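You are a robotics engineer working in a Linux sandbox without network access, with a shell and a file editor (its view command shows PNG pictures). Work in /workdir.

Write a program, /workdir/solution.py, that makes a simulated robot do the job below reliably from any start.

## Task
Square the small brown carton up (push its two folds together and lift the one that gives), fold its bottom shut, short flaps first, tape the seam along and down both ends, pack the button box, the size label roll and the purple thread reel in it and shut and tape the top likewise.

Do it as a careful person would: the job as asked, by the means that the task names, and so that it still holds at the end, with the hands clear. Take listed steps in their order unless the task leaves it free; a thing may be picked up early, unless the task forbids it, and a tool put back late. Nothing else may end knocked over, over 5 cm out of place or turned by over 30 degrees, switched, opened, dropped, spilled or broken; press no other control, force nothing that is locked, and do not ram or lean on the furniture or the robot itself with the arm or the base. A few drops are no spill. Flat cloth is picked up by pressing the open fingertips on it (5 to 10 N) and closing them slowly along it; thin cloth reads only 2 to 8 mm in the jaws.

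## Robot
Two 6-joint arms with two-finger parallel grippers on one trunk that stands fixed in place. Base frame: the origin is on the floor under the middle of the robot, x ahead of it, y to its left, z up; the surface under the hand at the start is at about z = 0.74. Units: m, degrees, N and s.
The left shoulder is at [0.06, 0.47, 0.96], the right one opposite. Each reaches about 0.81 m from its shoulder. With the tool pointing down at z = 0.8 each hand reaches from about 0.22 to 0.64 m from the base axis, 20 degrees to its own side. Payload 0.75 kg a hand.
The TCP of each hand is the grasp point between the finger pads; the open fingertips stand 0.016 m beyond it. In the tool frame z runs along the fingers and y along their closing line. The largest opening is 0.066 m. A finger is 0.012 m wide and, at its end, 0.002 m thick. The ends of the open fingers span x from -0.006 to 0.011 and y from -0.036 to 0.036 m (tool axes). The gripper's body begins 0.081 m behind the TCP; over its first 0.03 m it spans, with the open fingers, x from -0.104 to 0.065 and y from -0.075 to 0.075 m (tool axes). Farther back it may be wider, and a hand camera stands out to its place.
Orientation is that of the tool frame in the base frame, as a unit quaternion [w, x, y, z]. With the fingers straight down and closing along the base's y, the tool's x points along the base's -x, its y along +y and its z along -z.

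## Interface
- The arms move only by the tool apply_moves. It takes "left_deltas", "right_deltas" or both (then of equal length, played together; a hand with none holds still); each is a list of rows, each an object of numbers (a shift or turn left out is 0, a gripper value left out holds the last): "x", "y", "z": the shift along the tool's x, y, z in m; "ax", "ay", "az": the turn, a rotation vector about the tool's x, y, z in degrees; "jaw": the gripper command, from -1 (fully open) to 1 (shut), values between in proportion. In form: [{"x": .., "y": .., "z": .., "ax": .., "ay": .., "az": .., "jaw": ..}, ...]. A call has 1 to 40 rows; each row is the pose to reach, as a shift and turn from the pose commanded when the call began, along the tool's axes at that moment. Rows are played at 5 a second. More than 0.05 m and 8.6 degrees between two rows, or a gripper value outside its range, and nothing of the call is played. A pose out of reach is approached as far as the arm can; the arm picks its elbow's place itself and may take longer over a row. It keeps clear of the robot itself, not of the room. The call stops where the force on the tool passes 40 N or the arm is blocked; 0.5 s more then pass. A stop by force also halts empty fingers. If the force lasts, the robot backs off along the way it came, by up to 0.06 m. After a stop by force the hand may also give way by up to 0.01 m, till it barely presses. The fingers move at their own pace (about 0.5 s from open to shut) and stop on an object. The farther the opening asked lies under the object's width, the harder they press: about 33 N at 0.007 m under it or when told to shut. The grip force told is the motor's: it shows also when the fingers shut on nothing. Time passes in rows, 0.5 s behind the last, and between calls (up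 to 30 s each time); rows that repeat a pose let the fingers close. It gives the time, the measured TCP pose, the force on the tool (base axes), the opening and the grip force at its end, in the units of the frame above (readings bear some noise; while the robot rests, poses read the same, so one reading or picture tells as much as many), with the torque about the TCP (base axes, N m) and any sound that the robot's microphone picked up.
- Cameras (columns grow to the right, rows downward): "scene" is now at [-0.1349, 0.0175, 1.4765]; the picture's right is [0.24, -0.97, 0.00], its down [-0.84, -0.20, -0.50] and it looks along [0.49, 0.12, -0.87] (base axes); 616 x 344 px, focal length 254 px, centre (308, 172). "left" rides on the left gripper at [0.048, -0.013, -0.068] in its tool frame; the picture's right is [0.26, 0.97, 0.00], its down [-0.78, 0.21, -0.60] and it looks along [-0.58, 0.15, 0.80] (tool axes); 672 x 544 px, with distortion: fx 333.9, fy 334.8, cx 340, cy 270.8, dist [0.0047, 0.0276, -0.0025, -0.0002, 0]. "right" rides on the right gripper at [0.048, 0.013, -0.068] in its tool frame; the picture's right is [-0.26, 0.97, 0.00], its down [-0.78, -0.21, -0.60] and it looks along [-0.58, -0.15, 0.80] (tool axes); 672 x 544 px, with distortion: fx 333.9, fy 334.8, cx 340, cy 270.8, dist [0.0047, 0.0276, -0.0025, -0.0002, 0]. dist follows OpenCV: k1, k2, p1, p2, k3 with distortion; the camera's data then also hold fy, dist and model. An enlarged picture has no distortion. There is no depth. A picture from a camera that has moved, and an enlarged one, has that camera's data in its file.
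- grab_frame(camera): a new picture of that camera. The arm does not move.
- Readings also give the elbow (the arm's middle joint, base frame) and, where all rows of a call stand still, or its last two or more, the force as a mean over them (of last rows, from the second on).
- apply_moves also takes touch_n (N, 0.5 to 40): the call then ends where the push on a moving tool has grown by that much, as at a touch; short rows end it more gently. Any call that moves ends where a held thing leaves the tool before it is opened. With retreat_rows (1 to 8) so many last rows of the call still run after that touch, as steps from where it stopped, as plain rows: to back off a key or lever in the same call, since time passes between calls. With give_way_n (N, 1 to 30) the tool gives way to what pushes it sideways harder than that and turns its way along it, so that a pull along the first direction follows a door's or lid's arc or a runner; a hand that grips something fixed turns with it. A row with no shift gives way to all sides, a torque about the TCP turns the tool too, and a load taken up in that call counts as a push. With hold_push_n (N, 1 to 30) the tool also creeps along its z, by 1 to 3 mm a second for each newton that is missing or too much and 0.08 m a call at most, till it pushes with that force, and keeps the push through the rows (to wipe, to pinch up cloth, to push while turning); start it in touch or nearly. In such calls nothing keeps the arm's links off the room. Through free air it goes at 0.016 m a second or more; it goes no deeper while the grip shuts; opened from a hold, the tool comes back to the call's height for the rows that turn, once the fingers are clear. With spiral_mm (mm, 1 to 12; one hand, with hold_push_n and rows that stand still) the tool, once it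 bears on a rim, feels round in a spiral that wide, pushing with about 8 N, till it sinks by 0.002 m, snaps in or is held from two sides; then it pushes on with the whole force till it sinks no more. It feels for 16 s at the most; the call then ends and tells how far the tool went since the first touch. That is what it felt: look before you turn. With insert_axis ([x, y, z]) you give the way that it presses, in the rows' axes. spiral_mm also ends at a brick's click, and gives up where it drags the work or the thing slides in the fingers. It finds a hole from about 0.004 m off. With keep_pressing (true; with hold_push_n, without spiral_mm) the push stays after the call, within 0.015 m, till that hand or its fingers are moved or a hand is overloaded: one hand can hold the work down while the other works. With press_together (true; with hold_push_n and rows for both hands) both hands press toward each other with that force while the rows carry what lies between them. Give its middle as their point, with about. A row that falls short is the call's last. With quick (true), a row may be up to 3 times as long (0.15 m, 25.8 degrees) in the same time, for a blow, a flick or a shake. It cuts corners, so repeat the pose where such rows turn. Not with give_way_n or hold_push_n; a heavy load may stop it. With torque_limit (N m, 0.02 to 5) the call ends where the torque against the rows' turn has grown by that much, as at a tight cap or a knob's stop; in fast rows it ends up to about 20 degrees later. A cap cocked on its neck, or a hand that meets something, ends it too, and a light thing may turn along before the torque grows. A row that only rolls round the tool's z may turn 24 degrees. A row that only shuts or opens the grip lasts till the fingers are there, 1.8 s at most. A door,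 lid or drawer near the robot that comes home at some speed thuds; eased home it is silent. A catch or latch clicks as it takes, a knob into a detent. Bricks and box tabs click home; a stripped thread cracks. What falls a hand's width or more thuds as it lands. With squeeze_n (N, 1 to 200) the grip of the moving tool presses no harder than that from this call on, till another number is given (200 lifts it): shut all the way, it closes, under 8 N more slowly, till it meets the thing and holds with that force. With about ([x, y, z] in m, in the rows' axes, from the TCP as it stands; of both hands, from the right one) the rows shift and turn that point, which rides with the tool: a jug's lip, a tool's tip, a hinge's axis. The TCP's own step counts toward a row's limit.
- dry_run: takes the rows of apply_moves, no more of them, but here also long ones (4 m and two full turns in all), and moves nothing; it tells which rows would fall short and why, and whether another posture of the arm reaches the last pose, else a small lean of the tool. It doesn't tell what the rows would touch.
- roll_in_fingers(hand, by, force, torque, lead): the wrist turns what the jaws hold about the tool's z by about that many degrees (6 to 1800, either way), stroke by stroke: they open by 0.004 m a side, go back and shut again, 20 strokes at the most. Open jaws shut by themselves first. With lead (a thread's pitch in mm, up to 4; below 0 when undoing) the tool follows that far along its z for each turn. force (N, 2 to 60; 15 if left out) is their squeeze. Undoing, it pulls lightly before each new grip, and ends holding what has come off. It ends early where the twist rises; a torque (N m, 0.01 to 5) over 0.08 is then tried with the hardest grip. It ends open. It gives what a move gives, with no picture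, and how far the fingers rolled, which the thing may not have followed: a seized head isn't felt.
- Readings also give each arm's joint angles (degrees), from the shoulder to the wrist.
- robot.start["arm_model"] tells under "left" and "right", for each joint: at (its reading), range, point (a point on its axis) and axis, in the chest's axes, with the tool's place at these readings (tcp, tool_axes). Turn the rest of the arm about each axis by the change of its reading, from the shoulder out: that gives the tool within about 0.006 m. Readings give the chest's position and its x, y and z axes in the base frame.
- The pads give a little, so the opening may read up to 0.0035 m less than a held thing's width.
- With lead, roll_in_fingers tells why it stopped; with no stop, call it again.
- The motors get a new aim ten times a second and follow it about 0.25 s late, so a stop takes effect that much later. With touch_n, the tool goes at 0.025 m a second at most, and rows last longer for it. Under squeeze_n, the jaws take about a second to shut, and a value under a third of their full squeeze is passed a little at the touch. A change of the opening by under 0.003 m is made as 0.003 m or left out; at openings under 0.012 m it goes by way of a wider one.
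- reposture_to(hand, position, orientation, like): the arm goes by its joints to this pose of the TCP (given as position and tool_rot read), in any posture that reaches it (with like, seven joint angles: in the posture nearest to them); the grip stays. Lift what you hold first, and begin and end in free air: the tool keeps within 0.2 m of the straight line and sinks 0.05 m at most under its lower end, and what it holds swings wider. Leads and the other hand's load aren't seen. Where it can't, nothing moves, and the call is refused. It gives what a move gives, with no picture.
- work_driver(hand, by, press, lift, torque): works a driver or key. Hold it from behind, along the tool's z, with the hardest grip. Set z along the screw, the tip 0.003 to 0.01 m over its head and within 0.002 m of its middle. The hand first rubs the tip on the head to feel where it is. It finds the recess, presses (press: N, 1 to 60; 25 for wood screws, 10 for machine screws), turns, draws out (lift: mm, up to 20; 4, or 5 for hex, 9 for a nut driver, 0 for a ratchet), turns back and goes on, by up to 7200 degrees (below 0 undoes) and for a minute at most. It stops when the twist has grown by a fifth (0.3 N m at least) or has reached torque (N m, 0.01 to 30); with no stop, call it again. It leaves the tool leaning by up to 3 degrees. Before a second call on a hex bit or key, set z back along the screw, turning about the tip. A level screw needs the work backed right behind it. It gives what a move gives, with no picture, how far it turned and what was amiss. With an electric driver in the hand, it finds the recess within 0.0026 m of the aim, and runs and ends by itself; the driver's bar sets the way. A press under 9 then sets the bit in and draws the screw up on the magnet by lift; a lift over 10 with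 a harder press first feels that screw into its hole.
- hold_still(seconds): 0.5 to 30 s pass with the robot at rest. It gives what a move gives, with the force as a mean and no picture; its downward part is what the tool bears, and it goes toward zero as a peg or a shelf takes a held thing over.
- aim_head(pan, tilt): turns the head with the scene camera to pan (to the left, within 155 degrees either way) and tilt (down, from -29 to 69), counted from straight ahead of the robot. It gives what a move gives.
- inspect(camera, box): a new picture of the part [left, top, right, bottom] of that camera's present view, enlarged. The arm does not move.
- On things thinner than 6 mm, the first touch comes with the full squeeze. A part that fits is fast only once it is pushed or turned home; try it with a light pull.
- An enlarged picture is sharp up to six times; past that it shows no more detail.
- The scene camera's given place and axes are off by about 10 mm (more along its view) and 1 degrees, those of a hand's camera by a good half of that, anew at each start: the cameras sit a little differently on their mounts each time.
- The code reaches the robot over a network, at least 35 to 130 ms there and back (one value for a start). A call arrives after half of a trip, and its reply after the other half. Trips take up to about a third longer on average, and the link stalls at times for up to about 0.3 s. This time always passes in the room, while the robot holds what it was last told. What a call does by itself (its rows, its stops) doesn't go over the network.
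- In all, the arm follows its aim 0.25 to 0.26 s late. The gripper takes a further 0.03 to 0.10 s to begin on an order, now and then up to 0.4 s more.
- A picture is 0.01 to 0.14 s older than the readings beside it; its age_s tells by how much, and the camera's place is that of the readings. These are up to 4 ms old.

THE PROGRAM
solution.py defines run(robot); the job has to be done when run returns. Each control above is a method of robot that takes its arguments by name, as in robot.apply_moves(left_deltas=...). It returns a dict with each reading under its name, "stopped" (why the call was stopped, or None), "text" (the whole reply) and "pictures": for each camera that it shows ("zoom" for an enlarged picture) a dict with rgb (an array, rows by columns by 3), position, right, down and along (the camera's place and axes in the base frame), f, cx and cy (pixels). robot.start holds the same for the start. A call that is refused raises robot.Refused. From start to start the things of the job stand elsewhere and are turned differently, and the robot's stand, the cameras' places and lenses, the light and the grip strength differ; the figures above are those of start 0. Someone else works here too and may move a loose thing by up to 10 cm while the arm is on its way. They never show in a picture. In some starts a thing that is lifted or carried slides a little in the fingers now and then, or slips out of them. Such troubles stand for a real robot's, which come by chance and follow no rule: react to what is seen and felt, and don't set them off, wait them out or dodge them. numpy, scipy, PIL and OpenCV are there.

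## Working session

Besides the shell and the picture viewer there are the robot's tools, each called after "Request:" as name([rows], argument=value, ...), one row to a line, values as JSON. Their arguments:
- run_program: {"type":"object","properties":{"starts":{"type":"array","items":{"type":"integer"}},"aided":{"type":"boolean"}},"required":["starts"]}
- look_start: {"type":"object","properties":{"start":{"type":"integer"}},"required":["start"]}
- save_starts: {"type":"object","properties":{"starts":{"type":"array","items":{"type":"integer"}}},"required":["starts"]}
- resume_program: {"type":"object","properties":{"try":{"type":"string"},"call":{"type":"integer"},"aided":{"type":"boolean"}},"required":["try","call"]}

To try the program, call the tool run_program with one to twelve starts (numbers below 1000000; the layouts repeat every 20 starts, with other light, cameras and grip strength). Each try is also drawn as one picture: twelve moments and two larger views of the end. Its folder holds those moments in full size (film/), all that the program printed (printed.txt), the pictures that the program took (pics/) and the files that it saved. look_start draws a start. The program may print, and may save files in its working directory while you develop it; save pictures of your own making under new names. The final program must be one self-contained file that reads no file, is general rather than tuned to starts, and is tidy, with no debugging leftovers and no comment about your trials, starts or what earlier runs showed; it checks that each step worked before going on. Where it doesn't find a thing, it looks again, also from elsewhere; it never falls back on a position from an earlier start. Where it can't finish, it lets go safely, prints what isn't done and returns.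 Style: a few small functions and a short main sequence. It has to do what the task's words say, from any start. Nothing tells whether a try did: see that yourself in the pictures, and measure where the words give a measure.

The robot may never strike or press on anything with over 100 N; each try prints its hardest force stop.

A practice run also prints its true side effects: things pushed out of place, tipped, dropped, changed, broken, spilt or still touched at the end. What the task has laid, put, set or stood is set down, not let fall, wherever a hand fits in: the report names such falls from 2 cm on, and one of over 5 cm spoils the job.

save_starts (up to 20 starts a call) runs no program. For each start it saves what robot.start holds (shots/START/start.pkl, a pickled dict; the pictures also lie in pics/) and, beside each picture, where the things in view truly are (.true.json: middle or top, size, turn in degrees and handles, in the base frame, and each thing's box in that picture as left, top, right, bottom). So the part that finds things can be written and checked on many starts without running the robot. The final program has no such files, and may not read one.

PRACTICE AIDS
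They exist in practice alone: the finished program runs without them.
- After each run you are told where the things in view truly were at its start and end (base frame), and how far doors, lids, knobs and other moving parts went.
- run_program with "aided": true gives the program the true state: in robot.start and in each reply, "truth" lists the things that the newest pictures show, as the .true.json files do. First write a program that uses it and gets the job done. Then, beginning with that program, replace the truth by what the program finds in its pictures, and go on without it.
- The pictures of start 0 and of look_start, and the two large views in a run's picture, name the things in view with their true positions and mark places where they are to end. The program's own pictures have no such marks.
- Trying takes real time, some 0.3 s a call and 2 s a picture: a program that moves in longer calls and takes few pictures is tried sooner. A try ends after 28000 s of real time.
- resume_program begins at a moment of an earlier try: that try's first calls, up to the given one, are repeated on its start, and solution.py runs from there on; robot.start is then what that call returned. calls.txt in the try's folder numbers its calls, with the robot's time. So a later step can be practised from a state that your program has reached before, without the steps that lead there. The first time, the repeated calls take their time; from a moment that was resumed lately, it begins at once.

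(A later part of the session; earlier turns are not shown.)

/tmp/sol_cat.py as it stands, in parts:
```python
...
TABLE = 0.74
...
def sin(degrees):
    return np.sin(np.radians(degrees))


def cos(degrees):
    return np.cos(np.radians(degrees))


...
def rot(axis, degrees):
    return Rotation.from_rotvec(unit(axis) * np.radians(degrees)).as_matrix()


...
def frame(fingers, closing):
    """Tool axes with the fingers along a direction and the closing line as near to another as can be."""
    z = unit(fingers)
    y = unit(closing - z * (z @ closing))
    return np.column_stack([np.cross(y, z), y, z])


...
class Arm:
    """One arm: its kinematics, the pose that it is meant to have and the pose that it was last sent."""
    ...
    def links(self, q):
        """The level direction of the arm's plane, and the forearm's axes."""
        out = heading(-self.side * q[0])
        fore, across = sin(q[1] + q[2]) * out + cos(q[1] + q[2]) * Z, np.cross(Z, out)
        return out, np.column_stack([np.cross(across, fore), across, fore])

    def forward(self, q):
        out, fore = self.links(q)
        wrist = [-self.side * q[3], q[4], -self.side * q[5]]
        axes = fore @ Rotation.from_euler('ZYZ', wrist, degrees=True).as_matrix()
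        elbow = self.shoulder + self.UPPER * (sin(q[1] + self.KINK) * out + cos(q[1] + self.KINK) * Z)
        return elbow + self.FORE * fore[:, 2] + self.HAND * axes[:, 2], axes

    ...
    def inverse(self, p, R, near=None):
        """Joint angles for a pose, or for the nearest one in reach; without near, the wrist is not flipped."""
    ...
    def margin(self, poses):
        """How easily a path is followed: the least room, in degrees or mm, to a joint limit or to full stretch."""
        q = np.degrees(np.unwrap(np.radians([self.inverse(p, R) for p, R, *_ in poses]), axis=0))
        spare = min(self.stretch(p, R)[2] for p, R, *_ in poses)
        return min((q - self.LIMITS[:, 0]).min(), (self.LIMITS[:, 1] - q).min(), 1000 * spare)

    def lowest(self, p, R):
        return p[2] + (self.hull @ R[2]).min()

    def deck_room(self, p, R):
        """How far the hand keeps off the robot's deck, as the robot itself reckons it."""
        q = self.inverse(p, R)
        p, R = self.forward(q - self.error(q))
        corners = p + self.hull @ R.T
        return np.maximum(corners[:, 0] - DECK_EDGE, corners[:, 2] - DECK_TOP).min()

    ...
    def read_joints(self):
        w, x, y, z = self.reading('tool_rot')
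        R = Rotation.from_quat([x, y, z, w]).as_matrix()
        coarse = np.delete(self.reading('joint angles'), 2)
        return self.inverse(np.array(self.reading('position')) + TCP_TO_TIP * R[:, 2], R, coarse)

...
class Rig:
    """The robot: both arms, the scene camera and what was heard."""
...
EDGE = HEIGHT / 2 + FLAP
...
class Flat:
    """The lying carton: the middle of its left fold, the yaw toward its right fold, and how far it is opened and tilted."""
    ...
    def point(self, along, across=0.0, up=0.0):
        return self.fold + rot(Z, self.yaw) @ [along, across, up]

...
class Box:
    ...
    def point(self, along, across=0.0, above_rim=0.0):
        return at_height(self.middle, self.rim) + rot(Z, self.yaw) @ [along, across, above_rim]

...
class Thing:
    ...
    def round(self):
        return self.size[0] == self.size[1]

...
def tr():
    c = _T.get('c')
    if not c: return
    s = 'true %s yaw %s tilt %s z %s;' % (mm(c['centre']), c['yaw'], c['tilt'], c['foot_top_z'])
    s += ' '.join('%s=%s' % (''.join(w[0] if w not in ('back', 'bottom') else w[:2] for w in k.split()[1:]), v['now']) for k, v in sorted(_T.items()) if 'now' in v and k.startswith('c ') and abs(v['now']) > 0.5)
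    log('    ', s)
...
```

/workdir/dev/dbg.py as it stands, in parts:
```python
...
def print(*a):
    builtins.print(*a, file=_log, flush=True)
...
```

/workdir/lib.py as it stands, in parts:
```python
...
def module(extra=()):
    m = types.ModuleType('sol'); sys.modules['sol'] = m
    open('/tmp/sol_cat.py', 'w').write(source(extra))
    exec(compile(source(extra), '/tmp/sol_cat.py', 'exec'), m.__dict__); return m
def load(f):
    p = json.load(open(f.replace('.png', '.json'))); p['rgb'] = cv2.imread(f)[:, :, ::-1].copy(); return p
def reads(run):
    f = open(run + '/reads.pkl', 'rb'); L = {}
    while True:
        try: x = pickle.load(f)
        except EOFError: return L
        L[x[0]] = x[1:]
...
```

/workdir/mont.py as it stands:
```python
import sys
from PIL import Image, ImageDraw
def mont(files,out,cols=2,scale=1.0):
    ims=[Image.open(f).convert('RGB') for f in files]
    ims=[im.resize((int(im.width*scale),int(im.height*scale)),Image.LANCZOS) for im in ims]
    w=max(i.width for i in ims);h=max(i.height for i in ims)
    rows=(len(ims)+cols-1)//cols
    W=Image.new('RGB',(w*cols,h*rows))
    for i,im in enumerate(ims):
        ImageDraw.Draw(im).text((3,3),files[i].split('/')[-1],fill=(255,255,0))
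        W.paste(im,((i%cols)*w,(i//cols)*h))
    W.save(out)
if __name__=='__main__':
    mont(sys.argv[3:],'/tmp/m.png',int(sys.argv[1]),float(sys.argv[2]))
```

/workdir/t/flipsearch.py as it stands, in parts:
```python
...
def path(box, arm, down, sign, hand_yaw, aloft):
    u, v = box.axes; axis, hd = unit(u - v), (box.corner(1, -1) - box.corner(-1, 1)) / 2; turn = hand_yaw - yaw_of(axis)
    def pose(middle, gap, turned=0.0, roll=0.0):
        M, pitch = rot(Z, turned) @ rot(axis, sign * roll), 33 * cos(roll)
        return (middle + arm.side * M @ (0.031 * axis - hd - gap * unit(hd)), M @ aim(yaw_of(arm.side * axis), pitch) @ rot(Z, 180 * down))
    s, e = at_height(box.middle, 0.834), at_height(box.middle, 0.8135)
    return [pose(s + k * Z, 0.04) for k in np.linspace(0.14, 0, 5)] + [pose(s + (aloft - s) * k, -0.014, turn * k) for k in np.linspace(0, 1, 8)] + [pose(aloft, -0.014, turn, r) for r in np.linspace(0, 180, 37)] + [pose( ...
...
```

```bash
cd /workdir && cat > t/fric.py <<'E'
import sys, glob; sys.path.insert(0,'/workdir')
from lib import *
S = module()
class R: pass
for run in sorted(sum((glob.glob('/workdir/runs/%s*' % a) for a in sys.argv[1:]), [])):
    L = reads(run); tr = {int(l.split()[0][1:]): l for l in open(run + '/trace.txt') if 'ROLLER at' not in l}
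    rig = R(); rig.last = L[1][0]
    print(run[-11:])
    for name in ('left', 'right'):
        arm = S.Arm(rig, name); rows = []; prev = None
        for n in sorted(L):
            r = L[n][0]
            if 'left_position' not in r: continue
            rig.last = r; q = arm.read_joints(); p, Rm = r['sent'][name == 'right']
            qs = arm.inverse(p + 0.016 * Rm[:, 2], Rm, q)
            if prev is not None and ' travel' in tr.get(n, '') and '|' + name[0].upper() in tr[n] and 'take_gun' not in tr[n] and 'put_gun' not in tr[n]:
                out, fore = arm.links(q); lever = out @ (arm.forward(q)[0] - 0.1 * arm.forward(q)[1][:, 2] - arm.shoulder)
                rows.append((q - qs, q - prev, lever, n))
            prev = q
        E = np.array([r[0] for r in rows]); D = np.array([r[1] for r in rows]); lev = np.array([r[2] for r in rows])
        s = ''
        for j in range(6):
            ok = np.abs(D[:, j]) > 4
            A = np.column_stack([-np.sign(D[ok, j]), np.ones(ok.sum())]); k = np.linalg.lstsq(A, E[ok, j], rcond=None)[0]
            s += ' | %.2f %+.2f (%.2f)' % (*k, np.median(np.abs(E[ok, j] - A @ k)) * 1.48)
        print('  ', name[0], len(rows), s)
E
python3 t/fric.py 087 082 079
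```

```text
/079_start0
   l 52  | 0.18 -0.09 (0.20) | 0.25 +0.52 (0.32) | 0.62 +0.77 (0.27) | 0.32 -0.10 (0.33) | 0.18 -0.01 (0.17) | 0.29 -0.15 (0.38)
   r 90  | 0.18 -0.05 (0.33) | 0.18 +0.62 (0.35) | 0.48 +0.52 (0.40) | 0.18 -0.04 (0.29) | 0.06 -0.02 (0.23) | 0.18 -0.06 (0.34)
079_start12
   l 32  | 0.18 -0.12 (0.23) | 0.00 +0.39 (0.25) | 0.57 +0.74 (0.33) | 0.27 -0.03 (0.39) | 0.27 -0.09 (0.31) | 0.32 -0.23 (0.33)
   r 87  | -0.07 -0.26 (0.30) | 0.51 +1.00 (0.81) | 0.82 +0.13 (0.91) | 0.19 +0.03 (0.29) | 0.03 +0.16 (0.37) | 1.27 +0.95 (0.83)
079_start17
   l 40  | 0.22 -0.13 (0.27) | 0.17 +0.47 (0.25) | 0.31 +0.50 (0.34) | 0.20 +0.06 (0.48) | 0.18 -0.05 (0.30) | 0.19 -0.18 (0.44)
   r 54  | 0.27 -0.02 (0.25) | 0.31 +0.66 (0.45) | 0.46 +0.51 (0.27) | 0.13 -0.00 (0.30) | 0.21 -0.10 (0.28) | 0.14 -0.03 (0.37)
/079_start3
   l 44  | 0.17 -0.01 (0.21) | 0.04 +0.38 (0.18) | 0.53 +0.66 (0.28) | 0.29 -0.12 (0.37) | 0.30 +0.03 (0.24) | 0.36 -0.04 (0.36)
   r 75  | 0.09 -0.13 (0.32) | 0.26 +0.47 (0.28) | 0.40 +0.57 (0.21) | 0.05 +0.03 (0.36) | 0.08 -0.06 (0.23) | 0.28 -0.13 (0.31)
082_start21
   l 36  | 0.13 -0.07 (0.13) | 0.21 +0.54 (0.22) | 0.47 +0.65 (0.30) | 0.28 -0.05 (0.25) | 0.20 -0.00 (0.28) | 0.37 -0.11 (0.21)
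   r 68  | 0.24 +0.03 (0.23) | 0.30 +0.61 (0.33) | 0.56 +0.59 (0.23) | 0.23 -0.11 (0.20) | 0.08 -0.13 (0.24) | 0.34 +0.02 (0.25)
082_start25
   l 15  | -0.05 -0.29 (0.61) | 0.06 +0.47 (0.44) | 0.42 +0.65 (0.32) | 0.07 +0.29 (0.61) | 0.24 -0.19 (0.19) | 0.20 -0.53 (0.54)
   r 28  | 0.15 -0.11 (0.27) | 0.23 +0.52 (0.38) | 0.50 +0.50 (0.21) | 0.18 -0.05 (0.27) | -0.01 -0.01 (0.35) | 0.21 -0.09 (0.40)
082_start27
   l 29  | 0.16 -0.01 (0.13) | 0.17 +0.47 (0.28) | 0.57 +0.53 (0.26) | 0.39 +0.15 (0.41) | 0.12 -0.03 (0.25) | 0.39 -0.14 (0.54)
   r 32  | 0.14 -0.24 (0.36) | 0.34 +0.52 (0.26) | 0.58 +0.59 (0.22) | 0.31 -0.16 (0.24) | 0.16 -0.03 (0.23) | 0.25 -0.18 (0.44)
082_start33
   l 48  | -0.08 -0.23 (0.30) | 0.11 +0.42 (0.25) | 0.61 +0.80 (0.33) | 0.05 +0.13 (0.62) | 0.31 -0.06 (0.32) | 0.02 -0.25 (0.61)
   r 68  | 0.13 -0.11 (0.25) | 0.18 +0.39 (0.26) | 0.49 +0.57 (0.22) | 0.25 -0.10 (0.24) | 0.07 -0.01 (0.23) | 0.35 -0.07 (0.23)
087_start42
   l 20  | 0.21 -0.01 (0.20) | 0.42 +0.81 (0.52) | 0.60 +0.57 (0.16) | 0.32 -0.22 (0.19) | 0.14 -0.20 (0.28) | 0.31 -0.05 (0.33)
   r 40  | 0.28 +0.07 (0.25) | 0.28 +0.69 (0.39) | 0.50 +0.44 (0.33) | 0.19 -0.14 (0.15) | 0.17 -0.08 (0.23) | 0.47 -0.03 (0.21)
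087_start44
   l 38  | -0.01 -0.54 (0.39) | 0.30 -0.01 (0.63) | 0.79 +0.91 (0.45) | 0.34 -0.20 (0.46) | 0.07 +0.19 (0.27) | 0.49 -0.48 (0.70)
   r 70  | 0.26 -0.06 (0.27) | 0.28 +0.57 (0.41) | 0.52 +0.51 (0.29) | 0.16 -0.04 (0.24) | 0.05 -0.00 (0.20) | 0.26 -0.12 (0.29)
087_start45
   l 42  | 0.93 +0.80 (0.90) | -0.04 +1.83 (0.91) | 0.49 +0.83 (0.24) | -0.06 -1.16 (1.30) | 0.27 -0.27 (0.27) | -0.21 +0.82 (1.22)
   r 85  | 0.23 +0.02 (0.12) | 0.24 +0.53 (0.27) | 0.50 +0.54 (0.15) | 0.20 -0.10 (0.21) | 0.10 -0.03 (0.22) | 0.39 +0.03 (0.24)
087_start47
   l 29  | 0.05 -0.07 (0.16) | 0.00 +0.22 (0.47) | 0.56 +0.57 (0.28) | 0.05 +0.04 (0.38) | 0.19 +0.08 (0.32) | 0.37 +0.02 (0.33)
   r 37  | -0.08 -0.33 (0.34) | 0.18 +0.44 (0.36) | 0.56 +0.71 (0.36) | 0.27 +0.10 (0.49) | -0.03 -0.01 (0.30) | 0.14 -0.35 (0.65)
087_start48
   l 36  | 0.40 +0.28 (0.26) | 0.27 +1.12 (0.45) | 0.77 +0.88 (0.37) | 0.24 -0.43 (0.46) | 0.19 -0.12 (0.23) | 0.40 +0.19 (0.67)
   r 64  | 0.26 +0.01 (0.26) | 0.24 +0.57 (0.42) | 0.50 +0.51 (0.19) | 0.25 -0.11 (0.19) | 0.08 +0.05 (0.24) | 0.35 +0.06 (0.25)
087_start53
   l 33  | 0.12 +0.02 (0.17) | 0.37 +0.62 (0.48) | 0.82 +0.39 (0.55) | 0.53 -0.13 (0.43) | -0.05 +0.36 (0.55) | 0.61 +0.02 (0.44)
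   r 54  | 0.24 +0.09 (0.20) | 0.26 +0.47 (0.25) | 0.44 +0.52 (0.25) | 0.15 -0.16 (0.21) | 0.11 -0.09 (0.21) | 0.44 +0.09 (0.25)
```

```bash
cd /workdir && ls runs/087_start42/pics | tail -5; cat runs/087_start42/printed.txt | tail -5; python3 mont.py 2 1.0 runs/087_start42/film/11_249s.png $(ls runs/087_start42/pics/*zoom*.png | tail -1); python3 - <<'E'
import json
for k in (2,):
    t=json.load(open(f'/workdir/shots/{k}/pics/000_scene.true.json'))
    for x in (t if isinstance(t,list) else t.get('things')): print({a:b for a,b in x.items() if a not in('box',)})
E
```

```text
105_zoom.png
127_zoom.json
127_zoom.png
147_zoom.json
147_zoom.png
{'name': 'small brown carton', 'centre': [0.354, -0.058, 0.742], 'size': [0.19, 0.096, 0.004], 'yaw': -89.0, 'tilt': 0, 'foot_top_z': [0.74, 0.743]}
{'name': 'button box', 'centre': [0.325, 0.137, 0.756], 'size': [0.075, 0.048, 0.032], 'yaw': -84.0, 'tilt': 0, 'foot_top_z': [0.74, 0.772]}
{'name': 'small brown carton inside', 'top': [0.312, -0.059, 0.808], 'size': [0.178, 0.118], 'yaw': -89.0}
{'name': 'size label roll', 'centre': [0.445, 0.086, 0.755], 'size': [0.05, 0.05, 0.03], 'yaw': -168.0, 'tilt': 0, 'foot_top_z': [0.74, 0.77]}
{'name': 'purple thread reel', 'centre': [0.485, 0.166, 0.769], 'size': [0.044, 0.044, 0.058], 'yaw': -140.0, 'tilt': 0, 'foot_top_z': [0.74, 0.798]}
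{'name': 'small brown carton back wall', 'centre': [0.357, -0.188, 0.75], 'moves': 'turns', 'axis': [-1.0, -0.02, 0.0], 'pivot': [0.359, -0.283, 0.748], 'now': 178.0, 'shut_open': [90.0, 0.0]}
{'name': 'small brown carton back bottom flap', 'centre': [0.275, -0.19, 0.75], 'handles': [[0.251, -0.221, 0.75]], 'moves': 'turns', 'axis': [0.02, -1.0, 0.0], 'pivot': [0.308, -0.189, 0.75], 'now': 0.0, 'shut_open': [90.0, 0.0]}
{'name': 'small brown carton left wall', 'centre': [0.353, -0.028, 0.748], 'moves': 'turns', 'axis': [-1.0, -0.02, 0.0], 'pivot': [0.354, -0.093, 0.748], 'now': 2.0, 'shut_open': [90.0, 0.0]}
{'name': 'small brown carton front bottom flap', 'centre': [0.272, -0.06, 0.742], 'handles': [[0.247, -0.03, 0.742]], 'moves': 'turns', 'axis': [-0.02, 1.0, 0.0], 'pivot': [0.306, -0.059, 0.742], 'now': 0.0, 'shut_open': [90.0, 0.0]}
{'name': 'small brown carton left bottom flap', 'centre': [0.276, -0.029, 0.748], 'handles': [[0.251, -0.051, 0.749]], 'moves': 'turns', 'axis': [0.02, -1.0, 0.03], 'pivot': [0.309, -0.029, 0.748], 'now': 0.0, 'shut_open': [90.0, 0.0]}
{'name': 'small brown carton back top flap', 'centre': [0.438, -0.186, 0.75], 'handles': [[0.463, -0.185, 0.75]], 'moves': 'turns', 'axis': [-0.02, 1.0, 0.0], 'pivot': [0.405, -0.187, 0.75], 'now': 0.0, 'shut_open': [90.0, 0.0]}
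{'name': 'small brown carton front top flap', 'centre': [0.435, -0.056, 0.742], 'handles': [[0.46, -0.056, 0.742]], 'moves': 'turns', 'axis': [0.02, -1.0, 0.0], 'pivot': [0.402, -0.057, 0.742], 'now': 0.0, 'shut_open': [90.0, 0.0]}
{'name': 'small brown carton left top flap', 'centre': [0.43, -0.026, 0.748], 'handles': [[0.455, -0.026, 0.748]], 'moves': 'turns', 'axis': [-0.02, 1.0, -0.03], 'pivot': [0.397, -0.027, 0.748], 'now': 0.0, 'shut_open': [90.0, 0.0]}
{'name': 'green thumb knob', 'centre': [0.349, 0.31, 0.757], 'size': [0.026, 0.024, 0.018], 'yaw': -90.0, 'tilt': 0, 'foot_top_z': [0.748, 0.766]}
{'name': 'blue thumb knob', 'centre': [0.401, 0.31, 0.757], 'size': [0.026, 0.024, 0.018], 'yaw': -90.0, 'tilt': 0, 'foot_top_z': [0.748, 0.766]}
{'name': 'carton leaflet', 'centre': [0.641, -0.063, 0.873], 'size': [0.42, 0.193, 0.265], 'yaw': -90.0, 'tilt': 0, 'foot_top_z': [0.74, 1.005]}
```

View /tmp/m.png

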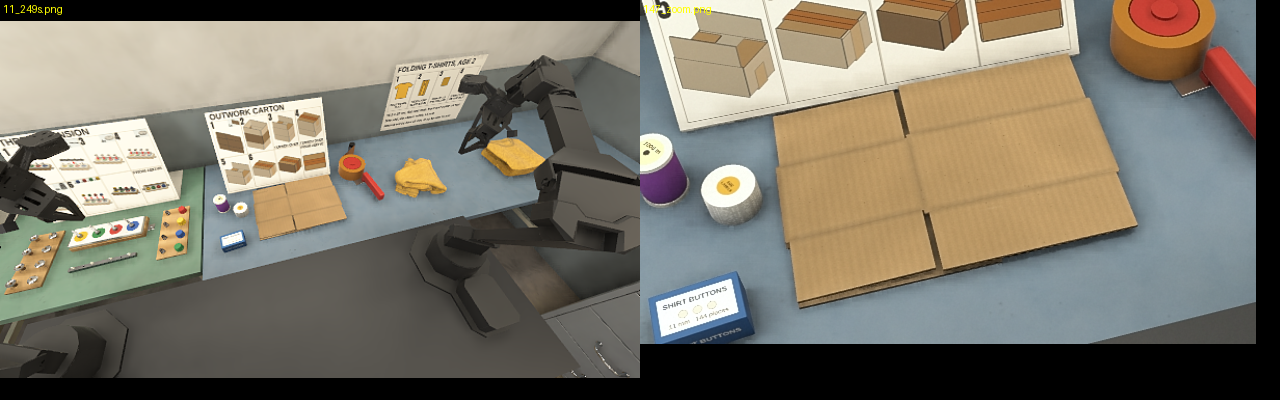

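```bash
cd /workdir && python3 - <<'E'
import json,sys
sys.path.insert(0,'/workdir')
from lib import *
L=reads('runs/087_start42'); old=None
for n in sorted(L):
    t=L[n][1].get('carton leaflet')
    if t and t!=old: print(n,{a:b for a,b in t.items() if a not in('box','name')}); old=t
for k in range(20):
    t=json.load(open(f'/workdir/shots/{k}/pics/000_scene.true.json'))
    t=t if isinstance(t,list) else t.get('things')
    l=[x for x in t if x['name']=='carton leaflet']; c=[x for x in t if x['name']=='small brown carton'][0]
    g=[x for x in t if x['name']=='red tape gun']
    print(k, l and ('front %.3f y %.3f yaw %.0f'%(l[0]['centre'][0]-l[0]['size'][1]/2, l[0]['centre'][1], l[0]['yaw'])), c['centre'][:2], g and g[0]['handles'][0][:2])
E
grep -h "    cal " runs/0[5-8]*/log.txt | awk '{print}' | sed 's/.*L/L/' | sort | uniq | head -30; cat t/deck.py
```

```text
13 {'centre': [0.641, -0.063, 0.873], 'size': [0.42, 0.193, 0.265], 'yaw': -90.0, 'tilt': 0, 'foot_top_z': [0.74, 1.005]}
61 {'centre': [0.644, -0.062, 0.873], 'size': [0.42, 0.193, 0.265], 'yaw': -90.0, 'tilt': 0, 'foot_top_z': [0.74, 1.005]}
62 {'centre': [0.646, -0.062, 0.873], 'size': [0.42, 0.193, 0.265], 'yaw': -89.0, 'tilt': 0, 'foot_top_z': [0.74, 1.005]}
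75 {'centre': [0.646, -0.061, 0.873], 'size': [0.42, 0.193, 0.265], 'yaw': -90.0, 'tilt': 0, 'foot_top_z': [0.74, 1.005]}
78 {'centre': [0.648, -0.061, 0.873], 'size': [0.42, 0.193, 0.265], 'yaw': -90.0, 'tilt': 0, 'foot_top_z': [0.74, 1.005]}
0 [] [0.434, -0.113] [0.395, -0.444]
1 front 0.513 y -0.165 yaw -89 [0.378, -0.118] []
2 front 0.544 y -0.063 yaw -90 [0.354, -0.058] []
3 [] [0.347, -0.129] []
4 [] [0.355, -0.106] []
5 front 0.539 y -0.160 yaw -90 [0.392, -0.161] []
6 [] [0.477, -0.115] []
7 [] [0.427, 0.035] []
8 [] [0.353, -0.155] []
9 [] [0.392, -0.007] []
10 [] [0.377, -0.115] []
11 [] [0.477, -0.015] []
12 [] [0.387, -0.248] [0.371, -0.583]
13 [] [0.361, -0.241] []
14 [] [0.404, -0.177] []
15 [] [0.343, -0.106] []
16 [] [0.361, -0.126] []
17 [] [0.471, -0.098] []
18 [] [0.418, -0.084] [0.37, -0.472]
19 [] [0.477, -0.015] []
L [ 0.4  0.   0.3 -4.5  0.9  0. ] R [ 0.4  0.3  0.3  0.1 -3.4  0. ]
L [ 0.9  0.1 -0.2 -5.  -1.8  0. ] R [ 0.7 -0.1  0.1 -1.7 -2.8  0. ]
L [ 1.   0.  -0.2 -4.8 -1.9  0. ] R [ 0.5 -0.1  0.  -1.6 -2.5  0. ]
L [ 1.   0.1 -0.2 -5.  -1.8  0. ] R [ 0.6  0.1 -0.  -1.6 -2.7  0. ]
L [ 1.  -0.1 -0.4 -4.2  0.7  0. ] R [ 1.3 -0.   0.6 -3.7 -3.4  0. ]
L [ 1.1 -0.2  0.7 -3.7  0.1  0. ] R [-0.9 -0.4  0.6  1.2  1.5  0. ]
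L [ 1.2 -0.2  0.8 -3.4  0.   0. ] R [-0.9 -0.4  0.7  1.1  1.5  0. ]
L [ 1.3  0.2 -0.3 -4.2 -0.1  0. ] R [ 0.6 -0.2  0.4 -2.8 -0.5  0. ]
L [ 1.3 -0.1  0.7 -3.6  0.   0. ] R [-1.1 -0.3  0.7  1.1  1.6  0. ]
L [ 1.4  0.1  0.2 -4.6 -0.4  0. ] R [ 0.5  0.2  0.7 -2.8 -0.8  0. ]
L [ 1.4  0.3 -0.6 -4.2 -0.   0. ] R [ 0.7 -0.5  0.5 -3.  -0.6  0. ]
L [ 1.5 -0.3  0.3 -4.6 -0.2  0. ] R [ 0.3  0.2  0.6 -2.7 -0.8  0. ]
L [-0.   0.1 -0.2 -1.3  0.9  0. ] R [ 0.4 -0.1  0.9 -1.6 -1.7  0. ]
L [-0.  -0.2  0.  -0.9  0.   0. ] R [-1.1  0.1  0.4  0.8 -1.1  0. ]
L [-0.1 -0.  -0.  -0.9 -0.   0. ] R [-1.   0.1  0.3  0.7 -1.2  0. ]
L [-0.1 -0.1  0.  -0.8  0.1  0. ] R [-0.9  0.1  0.3  0.8 -1.1  0. ]
L [-0.1 -0.1  0.2 -0.   1.4  0. ] R [-1.5  0.   0.7  2.   1.2  0. ]
L [-0.2 -0.1  0.1 -1.   0.2  0. ] R [-0.9 -0.1  0.5  1.  -1.1  0. ]
L [-0.4 -0.1  0.2 -0.4 -0.5  0. ] R [-0.5  0.1  0.3  0.6 -2.9  0. ]
L [-0.7  0.1 -0.5 -0.   1.9  0. ] R [ 0.2 -0.2  0.4 -0.8 -1.5  0. ]
L [-0.7 -0.  -0.5 -0.1  1.9  0. ] R [ 0.2 -0.3  0.3 -0.8 -1.5  0. ]
L [-0.7 -0.  -0.5 -0.2  2.   0. ] R [ 0.3 -0.2  0.2 -1.  -1.4  0. ]
L [-0.7 -0.5  0.4 -0.5 -0.   0. ] R [-0.5 -0.1  0.2  0.9 -2.7  0. ]
L [-1.4 -0.1  0.5  1.2  2.   0. ] R [-1.3 -0.2  0.9  2.9 -1.2  0. ]
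L [-1.7 -0.2  0.5  1.3  2.   0. ] R [-1.1 -0.2  0.7  3.1 -1.8  0. ]
import sys; sys.path.insert(0,'/workdir')
from lib import *
from scipy.spatial.transform import Rotation
m=module()
import glob
for d in sorted(glob.glob('runs/07[789]*')+glob.glob('runs/08*')):
    L=reads(d)
    for n,x in L.items():
        r=x[0]
        if 'left_position' not in r or x[2]!='apply_moves': continue
        t=r.get('text','')
        body="robot's body" in t
        for k,side in enumerate(('left','right')):
            p,R=r['sent'][k]
            c=p+0.016*R[:,2]+m.HAND_HULL@R.T
            room=np.maximum(c[:,0]-m.DECK_EDGE,c[:,2]-m.DECK_TOP)
            i=room.argmin()
            if (body and room[i]<0.03) or room[i]<0.003:
                print(d[5:],n,side[0],'BODY' if body else 'ok  ',(1000*room[i]).round(0),(1000*c[i]).round(0),(1000*m.HAND_HULL[i]).round(0), [l for l in t.split('\n') if 'out of reach' in l][0][40:170] if body else '')
```

```bash
cd /workdir && for d in runs/0[5-8]*; do l=$(grep -h "    cal " $d/log.txt 2>/dev/null | tail -1); [ -n "$l" ] && echo "$(basename $d) $l"; done | awk '{s=$1; sub(/.*start/,"",s); print s%20, $0}' | sort -n | cut -c1-170; python3 t/deck.py 2>/dev/null | tail -30
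```

```text
0 077_start0     cal 7 5 (-2 -4 -19) [-0.   0.9 -0.1] L [ 1.1 -0.2  0.7 -3.7  0.1  0. ] R [-0.9 -0.4  0.6  1.2  1.5  0. ]
0 078_start0     cal 7 5 (-3 -4 -18) [-0.   0.9 -0.2] L [ 1.3 -0.1  0.7 -3.6  0.   0. ] R [-1.1 -0.3  0.7  1.1  1.6  0. ]
0 079_start0     cal 7 5 (-1 -3 -19) [-0.1  1.  -0.3] L [ 1.2 -0.2  0.8 -3.4  0.   0. ] R [-0.9 -0.4  0.7  1.1  1.5  0. ]
1 082_start21     cal 7 7 (-5 -3 -8) [ 0.9  0.  -0.6] L [-0.1 -0.1  0.2 -0.   1.4  0. ] R [-1.5  0.   0.7  2.   1.2  0. ]
2 087_start42     cal 14 10 (4 -12 -14) [-0.5 -0.2  0. ] L [-1.7 -0.2  0.5  1.3  2.   0. ] R [-1.1 -0.2  0.7  3.1 -1.8  0. ]
3 050_start3     cal 7 7 (2 5 2) [ 0.2 -0.5  0.5] L [-0.2 -0.1  0.1 -1.   0.2  0. ] R [-0.9 -0.1  0.5  1.  -1.1  0. ]
3 077_start3     cal 7 7 (4 5 0) [ 0.2 -0.5  0.5] L [-0.1 -0.1  0.  -0.8  0.1  0. ] R [-0.9  0.1  0.3  0.8 -1.1  0. ]
3 078_start3     cal 7 7 (2 7 -1) [-0.  -0.6  0.5] L [-0.  -0.2  0.  -0.9  0.   0. ] R [-1.1  0.1  0.4  0.8 -1.1  0. ]
3 079_start3     cal 7 7 (3 8 -1) [ 0.  -0.6  0.4] L [-0.1 -0.  -0.  -0.9 -0.   0. ] R [-1.   0.1  0.3  0.7 -1.2  0. ]
4 087_start44     cal 7 7 (20 1 -23) [0.5 0.5 0.4] L [ 0.4  0.   0.3 -4.5  0.9  0. ] R [ 0.4  0.3  0.3  0.1 -3.4  0. ]
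5 082_start25     cal 7 6 (-3 7 18) [-0.4  0.1 -0.2] L [ 1.4  0.3 -0.6 -4.2 -0.   0. ] R [ 0.7 -0.5  0.5 -3.  -0.6  0. ]
5 087_start45     cal 7 6 (2 5 11) [ 0.4 -0.5 -1.1] L [ 1.3  0.2 -0.3 -4.2 -0.1  0. ] R [ 0.6 -0.2  0.4 -2.8 -0.5  0. ]
6 051_start6     cal 7 7 (0 -5 19) [ 0.  -0.5  0.4] L [-0.   0.1 -0.2 -1.3  0.9  0. ] R [ 0.4 -0.1  0.9 -1.6 -1.7  0. ]
7 082_start27     cal 7 6 (-20 7 21) [ 0.1  0.  -1.2] L [ 1.4  0.1  0.2 -4.6 -0.4  0. ] R [ 0.5  0.2  0.7 -2.8 -0.8  0. ]
7 087_start47     cal 6 6 (1 -2 10) [ 0.2 -0.5 -0.6] L [ 1.5 -0.3  0.3 -4.6 -0.2  0. ] R [ 0.3  0.2  0.6 -2.7 -0.8  0. ]
8 087_start48     cal 6 7 (0 4 3) [ 1.  -0.6  0.6] L [ 1.  -0.1 -0.4 -4.2  0.7  0. ] R [ 1.3 -0.   0.6 -3.7 -3.4  0. ]
12 077_start12     cal 7 7 (20 8 -6) [-0.4 -0.   0.5] L [ 1.   0.1 -0.2 -5.  -1.8  0. ] R [ 0.6  0.1 -0.  -1.6 -2.7  0. ]
12 078_start12     cal 7 7 (18 5 -6) [-0.2 -0.2  0.5] L [ 1.   0.  -0.2 -4.8 -1.9  0. ] R [ 0.5 -0.1  0.  -1.6 -2.5  0. ]
12 079_start12     cal 7 7 (18 6 -5) [-0.2 -0.1  0.4] L [ 0.9  0.1 -0.2 -5.  -1.8  0. ] R [ 0.7 -0.1  0.1 -1.7 -2.8  0. ]
13 082_start33     cal 6 7 (-6 -1 8) [-0.6 -1.6 -0. ] L [-0.4 -0.1  0.2 -0.4 -0.5  0. ] R [-0.5  0.1  0.3  0.6 -2.9  0. ]
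13 087_start53     cal 6 7 (16 -8 -25) [-0.4  0.1 -0.1] L [-0.7 -0.5  0.4 -0.5 -0.   0. ] R [-0.5 -0.1  0.2  0.9 -2.7  0. ]
17 077_start17     cal 7 6 (2 -3 -8) [-0.9  0.8  0.9] L [-0.7 -0.  -0.5 -0.2  2.   0. ] R [ 0.3 -0.2  0.2 -1.  -1.4  0. ]
17 078_start17     cal 7 6 (2 -4 -10) [-0.9  0.8  0.9] L [-0.7  0.1 -0.5 -0.   1.9  0. ] R [ 0.2 -0.2  0.4 -0.8 -1.5  0. ]
17 079_start17     cal 7 6 (2 -3 -10) [-0.9  0.7  0.9] L [-0.7 -0.  -0.5 -0.1  1.9  0. ] R [ 0.2 -0.3  0.3 -0.8 -1.5  0. ]
079_start12 78 l ok   -0.0 [ 176. -129.  837.] [  28.  -75. -116.] 
079_start12 79 l ok   -2.0 [ 174. -126.  833.] [  28.  -75. -116.] 
079_start12 80 l ok   -2.0 [ 174. -126.  833.] [  28.  -75. -116.] 
079_start12 81 l ok   -2.0 [ 174. -126.  833.] [  28.  -75. -116.] 
079_start12 82 l ok   -1.0 [ 175. -126.  794.] [  28.  -75. -116.] 
079_start12 84 l ok   2.0 [ 178. -118.  837.] [  28.  -75. -116.] 
079_start3 579 l BODY -29.0 [143. 114. 816.] [-110.   35. -116.] r as the arm can: row 9 (row 9: the arm would meet the robot's body; short by 0.006 m and 0.0 degrees)
079_start3 580 l BODY -2.0 [165.  95. 843.] [-110.   35. -156.] r as the arm can: row 3 (row 3: the arm would meet the robot's body; short by 0.007 m and 0.0 degrees)
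082_start21 52 l BODY 1.0 [ 177. -125.  833.] [ -28.  -75. -116.] r as the arm can: row 6 (row 6: the arm would meet the robot's body; short by 0.008 m and 0.0 degrees)
082_start21 53 l ok   2.0 [178. -74. 806.] [  28.  -75. -116.] 
082_start21 54 l ok   2.0 [178. -74. 806.] [  28.  -75. -116.] 
082_start21 55 l ok   2.0 [ 178. -125.  804.] [ -28.  -75. -116.] 
082_start21 56 l ok   1.0 [177. -76. 771.] [  28.  -75. -116.] 
082_start21 57 l ok   -1.0 [175. -78. 828.] [  28.  -75. -116.] 
082_start21 58 l ok   3.0 [ 179. -127.  841.] [ -28.  -75. -116.] 
082_start25 51 l BODY -2.0 [174. -71. 807.] [  28.  -75. -116.] r as the arm can: row 6 (row 6: the arm would meet the robot's body; short by 0.017 m and 0.0 degrees)
082_start25 52 l ok   3.0 [179. -69. 818.] [  28.  -75. -116.] 
082_start25 53 l ok   3.0 [179. -69. 818.] [  28.  -75. -116.] 
082_start25 56 l ok   -1.0 [175. -74. 833.] [  28.  -75. -116.] 
082_start25 57 l ok   2.0 [178. -73. 825.] [  28.  -75. -116.] 
082_start33 113 l BODY 1.0 [ 177. -164.  831.] [ -28.  -75. -116.] r as the arm can: row 6 (row 6: the arm would meet the robot's body; short by 0.016 m and 0.0 degrees)
082_start33 118 l ok   2.0 [ 178. -117.  830.] [  28.  -75. -116.] 
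082_start33 211 l ok   0.0 [ 176. -123.  805.] [  28.  -75. -116.] 
082_start33 212 l ok   0.0 [ 176. -130.  818.] [  28.  -75. -116.] 
082_start33 213 l ok   0.0 [ 176. -133.  823.] [  28.  -75. -116.] 
082_start33 214 l ok   1.0 [ 177. -132.  834.] [  28.  -75. -116.] 
082_start33 219 l ok   -1.0 [ 175. -120.  765.] [  28.  -75. -116.] 
082_start33 220 l ok   -2.0 [ 174. -125.  830.] [  28.  -75. -116.] 
082_start33 221 l ok   1.0 [ 177. -125.  814.] [  28.  -75. -116.] 
087_start45 136 l ok   3.0 [ 179. -103.  843.] [  28.  -75. -116.] 
```

```bash
cd /workdir
cat > t/stand.py <<'E'
import sys, glob; sys.path.insert(0,'/workdir')
from lib import *
import re
for run in sorted(sum((glob.glob('/workdir/runs/%s*' % a) for a in sys.argv[1:]), [])):
    L = reads(run); tr = {int(l.split()[0][1:]): l for l in open(run + '/trace.txt') if 'ROLLER at' not in l}
    print(run[-11:], 'max open', max([L[n][1]['c left wall']['now'] for n in L if 'lift_fold' in tr.get(n, '')] or [0])); old = None
    for n in sorted(L):
        if not re.search('stand_up|ease_open|set_upri', tr.get(n, '')): continue
        T = L[n][1]; c = T['c']
        h = re.search(r'\|R (\([^)]*\)).* w(\d+)', tr[n])
        top, bot = (np.array(T['c front %s flap' % k]['pivot']) for k in ('bottom', 'top'))
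        ax = np.array(T['c left wall']['axis']); ax *= np.sign(ax[2]) or 1
        s = 'F %s yaw %.0f tilt %.0f low %.0f open %.1f axis(%.1f %.1f)' % ((1000 * np.array(c['centre'])).round().astype(int), c['yaw'], c['tilt'], 1000 * c['foot_top_z'][0], T['c left wall']['now'], *np.degrees(np.arcsin(np.clip(ax[:2], -1, 1))))
        if s != old and (c['tilt'] > 45 or not old): print('  #%d' % n, h.groups() if h else '', s); old = s
E
python3 t/stand.py 087_start45 087_start47 087_start48 | cut -c1-130 | head -70
```

```text
087_start45 max open 51.7
  #82 ('(428 -343 864)', '66') F [ 433 -123  742] yaw -91 tilt 0 low 740 open 18.4 axis(-90.0 0.6)
  #88 ('(395 -338 927)', '8') F [ 384 -139  890] yaw -89 tilt 87 low 822 open 2.0 axis(-3.4 12.7)
  #89 ('(396 -336 846)', '8') F [ 385 -132  854] yaw -89 tilt 88 low 806 open 2.0 axis(-1.7 0.0)
  #91  F [ 385 -132  854] yaw -89 tilt 88 low 806 open 2.0 axis(-2.3 0.0)
  #92 ('(395 -337 841)', '10') F [ 386 -132  854] yaw -91 tilt 86 low 806 open 4.3 axis(-4.0 -0.6)
  #94 ('(394 -337 839)', '13') F [ 379 -130  853] yaw -94 tilt 80 low 805 open 11.7 axis(-9.8 0.6)
  #96 ('(394 -337 839)', '18') F [ 375 -130  852] yaw -94 tilt 78 low 805 open 12.2 axis(-11.5 0.6)
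  #98 ('(394 -337 839)', '21') F [ 368 -130  851] yaw -93 tilt 76 low 804 open 12.6 axis(-14.5 0.6)
  #100 ('(393 -336 839)', '25') F [ 341 -133  834] yaw -83 tilt 55 low 793 open 12.8 axis(-34.8 -4.0)
  #102 ('(393 -336 839)', '30') F [ 337 -134  828] yaw -81 tilt 49 low 789 open 12.9 axis(-39.8 -5.2)
  #172 ('(395 -347 929)', '8') F [ 396 -145  876] yaw -92 tilt 85 low 802 open 2.0 axis(-4.6 17.5)
  #173 ('(396 -346 845)', '7') F [ 386 -135  854] yaw -89 tilt 87 low 806 open 2.0 axis(-2.3 0.0)
  #174 ('(396 -346 845)', '7') F [ 387 -135  854] yaw -89 tilt 87 low 806 open 2.0 axis(-2.3 0.0)
  #176 ('(395 -347 841)', '12') F [ 388 -133  854] yaw -93 tilt 86 low 806 open 8.1 axis(-4.0 0.0)
  #177  F [ 385 -132  854] yaw -94 tilt 84 low 806 open 9.9 axis(-5.7 0.0)
  #178 ('(394 -346 840)', '14') F [ 385 -131  853] yaw -95 tilt 83 low 805 open 11.8 axis(-6.3 0.6)
  #179  F [ 385 -131  853] yaw -95 tilt 83 low 805 open 11.8 axis(-6.9 0.6)
  #180 ('(394 -346 839)', '18') F [ 388 -131  854] yaw -95 tilt 85 low 806 open 12.0 axis(-5.2 0.6)
  #182 ('(393 -346 840)', '21') F [ 390 -131  854] yaw -96 tilt 86 low 806 open 12.1 axis(-4.0 0.6)
  #184 ('(394 -346 839)', '24') F [ 401 -132  854] yaw -98 tilt 90 low 806 open 12.3 axis(0.0 0.0)
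087_start47 max open 48.9
  #65 ('(447 -201 865)', '66') F [453  21 742] yaw -91 tilt 0 low 740 open 19.2 axis(-90.0 1.1)
  #72 ('(450 -260 931)', '8') F [450 -63 876] yaw -92 tilt 93 low 802 open 2.0 axis(3.4 16.9)
  #73 ('(453 -259 849)', '8') F [450 -51 854] yaw -91 tilt 95 low 806 open 2.0 axis(5.2 0.0)
  #76 ('(454 -259 845)', '8') F [450 -52 854] yaw -91 tilt 95 low 806 open 2.0 axis(5.2 0.0)
  #77  F [448 -53 854] yaw -91 tilt 95 low 806 open 2.0 axis(4.6 0.0)
  #78 ('(453 -259 844)', '13') F [437 -55 857] yaw -92 tilt 99 low 809 open 10.9 axis(8.6 -0.6)
  #80 ('(452 -258 843)', '17') F [437 -55 857] yaw -93 tilt 99 low 810 open 11.7 axis(9.2 -0.6)
  #82 ('(452 -258 843)', '18') F [481 -58 853] yaw -104 tilt 115 low 806 open 9.6 axis(24.8 -4.6)
  #83  F [485 -60 852] yaw -106 tilt 119 low 805 open 10.7 axis(28.7 -6.3)
  #84 ('(452 -258 843)', '25') F [496 -62 846] yaw -109 tilt 125 low 798 open 10.4 axis(34.8 -7.5)
  #85  F [496 -62 846] yaw -109 tilt 126 low 798 open 10.4 axis(34.8 -7.5)
  #86 ('(452 -258 843)', '30') F [504 -63 837] yaw -111 tilt 131 low 789 open 9.9 axis(41.3 -8.6)
  #88 ('(453 -259 842)', '34') F [502 -62 835] yaw -111 tilt 135 low 787 open 11.1 axis(44.4 -9.2)
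  #89  F [469 -54 827] yaw -102 tilt 142 low 779 open 11.7 axis(53.1 -3.4)
  #90 ('(452 -258 842)', '46') F [473 -55 820] yaw -103 tilt 147 low 773 open 12.2 axis(60.5 -4.0)
  #92 ('(453 -258 842)', '55') F [477 -55 815] yaw -103 tilt 150 low 768 open 12.3 axis(65.5 -4.6)
  #94 ('(452 -258 842)', '66') F [480 -56 811] yaw -102 tilt 152 low 764 open 12.4 axis(68.4 -5.2)
  #96 ('(449 -318 852)', '66') F [ 483 -115  815] yaw -104 tilt 151 low 764 open 12.4 axis(68.4 -6.3)
  #97 ('(450 -319 993)', '66') F [443 -84 777] yaw -94 tilt 161 low 743 open 11.8 axis(90.0 -4.0)
087_start48 max open 49.8
  #80 ('(441 -328 865)', '66') F [ 434 -108  742] yaw -90 tilt 0 low 740 open 17.8 axis(-90.0 0.6)
  #86 ('(402 -329 927)', '8') F [ 388 -124  899] yaw -90 tilt 90 low 836 open 2.0 axis(0.0 9.2)
  #87 ('(404 -327 848)', '8') F [ 390 -119  854] yaw -90 tilt 91 low 806 open 2.0 axis(1.1 0.0)
  #90 ('(402 -327 841)', '9') F [ 385 -119  854] yaw -90 tilt 90 low 806 open 3.8 axis(0.0 0.0)
  #92 ('(402 -328 840)', '12') F [ 385 -119  854] yaw -95 tilt 87 low 806 open 11.0 axis(-2.9 0.0)
  #93  F [ 384 -119  854] yaw -95 tilt 87 low 806 open 11.0 axis(-2.9 0.0)
  #94 ('(402 -328 840)', '17') F [ 390 -119  854] yaw -96 tilt 89 low 806 open 11.6 axis(-0.6 0.0)
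  #95  F [ 391 -119  854] yaw -96 tilt 89 low 806 open 11.6 axis(-0.6 0.0)
  #96 ('(401 -328 840)', '21') F [ 392 -119  854] yaw -96 tilt 90 low 806 open 11.9 axis(0.0 0.0)
  #97  F [ 392 -120  854] yaw -96 tilt 90 low 806 open 11.9 axis(0.0 0.0)
```

```bash
cd /workdir
cat > t/flapreach.py <<'E'
import sys; sys.path.insert(0,'/workdir')
from lib import *
S = module(); globals().update(vars(S))
st = pickle.load(open('/workdir/shots/0/start.pkl','rb'))
class Rb: start = st
rig = Rig(Rb); arm = rig.right
def path(flat, slant, pitch, flip, u0=0.17):
    u, v = flat.axes; R0 = frame(cos(slant) * v - sin(slant) * u, flip * Z)
    P = [(flat.point(u0, -EDGE - 0.012, 0.045), rot(u, -pitch) @ R0)]
    for t in np.linspace(0, 90, 10):
        P.append((flat.point(u0, EDGE - 0.2 * cos(t) + 0.043 * sin(t) - 0.2 * max(0, t - pitch) / 60, 0.2 * sin(t) + 0.043 * cos(t)), rot(u, -max(t, pitch)) @ R0))
    return P
for y in (-0.075, 0.0, 0.07, 0.16):
  for x in (0.415, 0.47):
    flat = Flat(np.array([x, y, TABLE]), -90); s = ''
    for slant in (0, 20, 35, 50):
        for flip in (1, -1):
            P = path(flat, slant, 33, flip)
            s += ' | %2d%+d m%4.0f d%3.0f l%3.0f' % (slant, flip, arm.margin(P), 1000 * min(arm.deck_room(*p) for p in P), 1000 * (arm.lowest(*P[1]) - TABLE))
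    print(y, x, s)
flat = Flat(np.array([0.42, 0, TABLE]), -90)
for flip in (1,-1):
  for p in path(flat, 35, 33, flip)[::2]: print(p[0], p[1][:, 2], p[1][:,0], arm.inverse(*p).round(0))
E
python3 t/flapreach.py
```

```text
-0.075 0.415  |  0+1 m -60 d-27 l 13 |  0-1 m  31 d-27 l 13 | 20+1 m -79 d-30 l 12 | 20-1 m   2 d-30 l 12 | 35+1 m-145 d-25 l 11 | 35-1 m-145 d-25 l 11 | 50+1 m  18 d-14 l  2 | 50-1 m -71 d-18 l  2
-0.075 0.47  |  0+1 m -64 d 16 l 13 |  0-1 m  27 d 16 l 13 | 20+1 m -82 d 25 l 12 | 20-1 m   0 d  3 l 12 | 35+1 m  -2 d 30 l 11 | 35-1 m -92 d  5 l 11 | 50+1 m  26 d 41 l  2 | 50-1 m -74 d 11 l  2
0.0 0.415  |  0+1 m -52 d-26 l 13 |  0-1 m  38 d-26 l 13 | 20+1 m -68 d-29 l 12 | 20-1 m   9 d-29 l 12 | 35+1 m-146 d-23 l 11 | 35-1 m-146 d-23 l 11 | 50+1 m  -0 d-12 l  2 | 50-1 m -78 d-16 l  2
0.0 0.47  |  0+1 m -56 d 17 l 13 |  0-1 m  33 d 17 l 13 | 20+1 m -71 d 26 l 12 | 20-1 m   6 d  4 l 12 | 35+1 m-147 d 32 l 11 | 35-1 m-147 d  6 l 11 | 50+1 m  11 d 43 l  2 | 50-1 m -81 d 11 l  2
0.07 0.415  |  0+1 m -46 d-26 l 13 |  0-1 m  44 d-26 l 13 | 20+1 m -59 d-28 l 12 | 20-1 m  16 d-28 l 12 | 35+1 m -80 d-22 l 11 | 35-1 m  -5 d-22 l 11 | 50+1 m-122 d-10 l  2 | 50-1 m-122 d-15 l  2
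0.07 0.47  |  0+1 m -51 d 17 l 13 |  0-1 m  38 d 17 l 13 | 20+1 m -62 d 27 l 12 | 20-1 m  13 d  5 l 12 | 35+1 m-153 d 33 l 11 | 35-1 m-153 d  7 l 11 | 50+1 m  -1 d 45 l  2 | 50-1 m -89 d 11 l  2
0.16 0.415  |  0+1 m -40 d-25 l 13 |  0-1 m   7 d-25 l 13 | 20+1 m -49 d-28 l 12 | 20-1 m  25 d-28 l 12 | 35+1 m -64 d-22 l 11 | 35-1 m   2 d-22 l 11 | 50+1 m-126 d -9 l  2 | 50-1 m-126 d-14 l  2
0.16 0.47  |  0+1 m -44 d 18 l 13 |  0-1 m -24 d 18 l 13 | 20+1 m -51 d 27 l 12 | 20-1 m  21 d  6 l 12 | 35+1 m -67 d 33 l 11 | 35-1 m   0 d  8 l 11 | 50+1 m-130 d 46 l  2 | 50-1 m-130 d 11 l  2
[ 0.294 -0.17   0.785] [ 0.687   0.5736 -0.4461] [-0.481   0.8192  0.3124] [  64.   33.  150. -156.   66.  -68.]
[ 0.3445 -0.17    0.8171] [ 0.687   0.5736 -0.4461] [-0.481   0.8192  0.3124] [  52.   24.  147. -166.   55.  -72.]
[ 0.3823 -0.17    0.8772] [ 0.687   0.5736 -0.4461] [-0.481   0.8192  0.3124] [  45.   11.  143. -172.   38.  -74.]
[ 0.3817 -0.17    0.9208] [ 0.5265  0.5736 -0.6275] [-0.3687  0.8192  0.4394] [ 40.  -1. 134. 126.   7.  -6.]
[ 0.3827 -0.17    0.9426] [ 0.2802  0.5736 -0.7698] [-0.1962  0.8192  0.539 ] [ 34.  -0. 121.  40.  30.  88.]
[ 0.387 -0.17   0.94 ] [ 0.      0.5736 -0.8192] [-0.      0.8192  0.5736] [ 28.   8. 108.  39.  53.  97.]
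[ 0.294 -0.17   0.785] [ 0.687   0.5736 -0.4461] [ 0.481  -0.8192 -0.3124] [  64.   33.  150. -156.   66.  112.]
[ 0.3445 -0.17    0.8171] [ 0.687   0.5736 -0.4461] [ 0.481  -0.8192 -0.3124] [  52.   24.  147. -166.   55.  108.]
[ 0.3823 -0.17    0.8772] [ 0.687   0.5736 -0.4461] [ 0.481  -0.8192 -0.3124] [  45.   11.  143. -172.   38.  106.]
[ 0.3817 -0.17    0.9208] [ 0.5265  0.5736 -0.6275] [ 0.3687 -0.8192 -0.4394] [ 40.  -1. 134. 126.   7. 174.]
[ 0.3827 -0.17    0.9426] [ 0.2802  0.5736 -0.7698] [ 0.1962 -0.8192 -0.539 ] [ 34.  -0. 121.  40.  30. -92.]
[ 0.387 -0.17   0.94 ] [ 0.      0.5736 -0.8192] [ 0.     -0.8192 -0.5736] [ 28.   8. 108.  39.  53. -83.]
```

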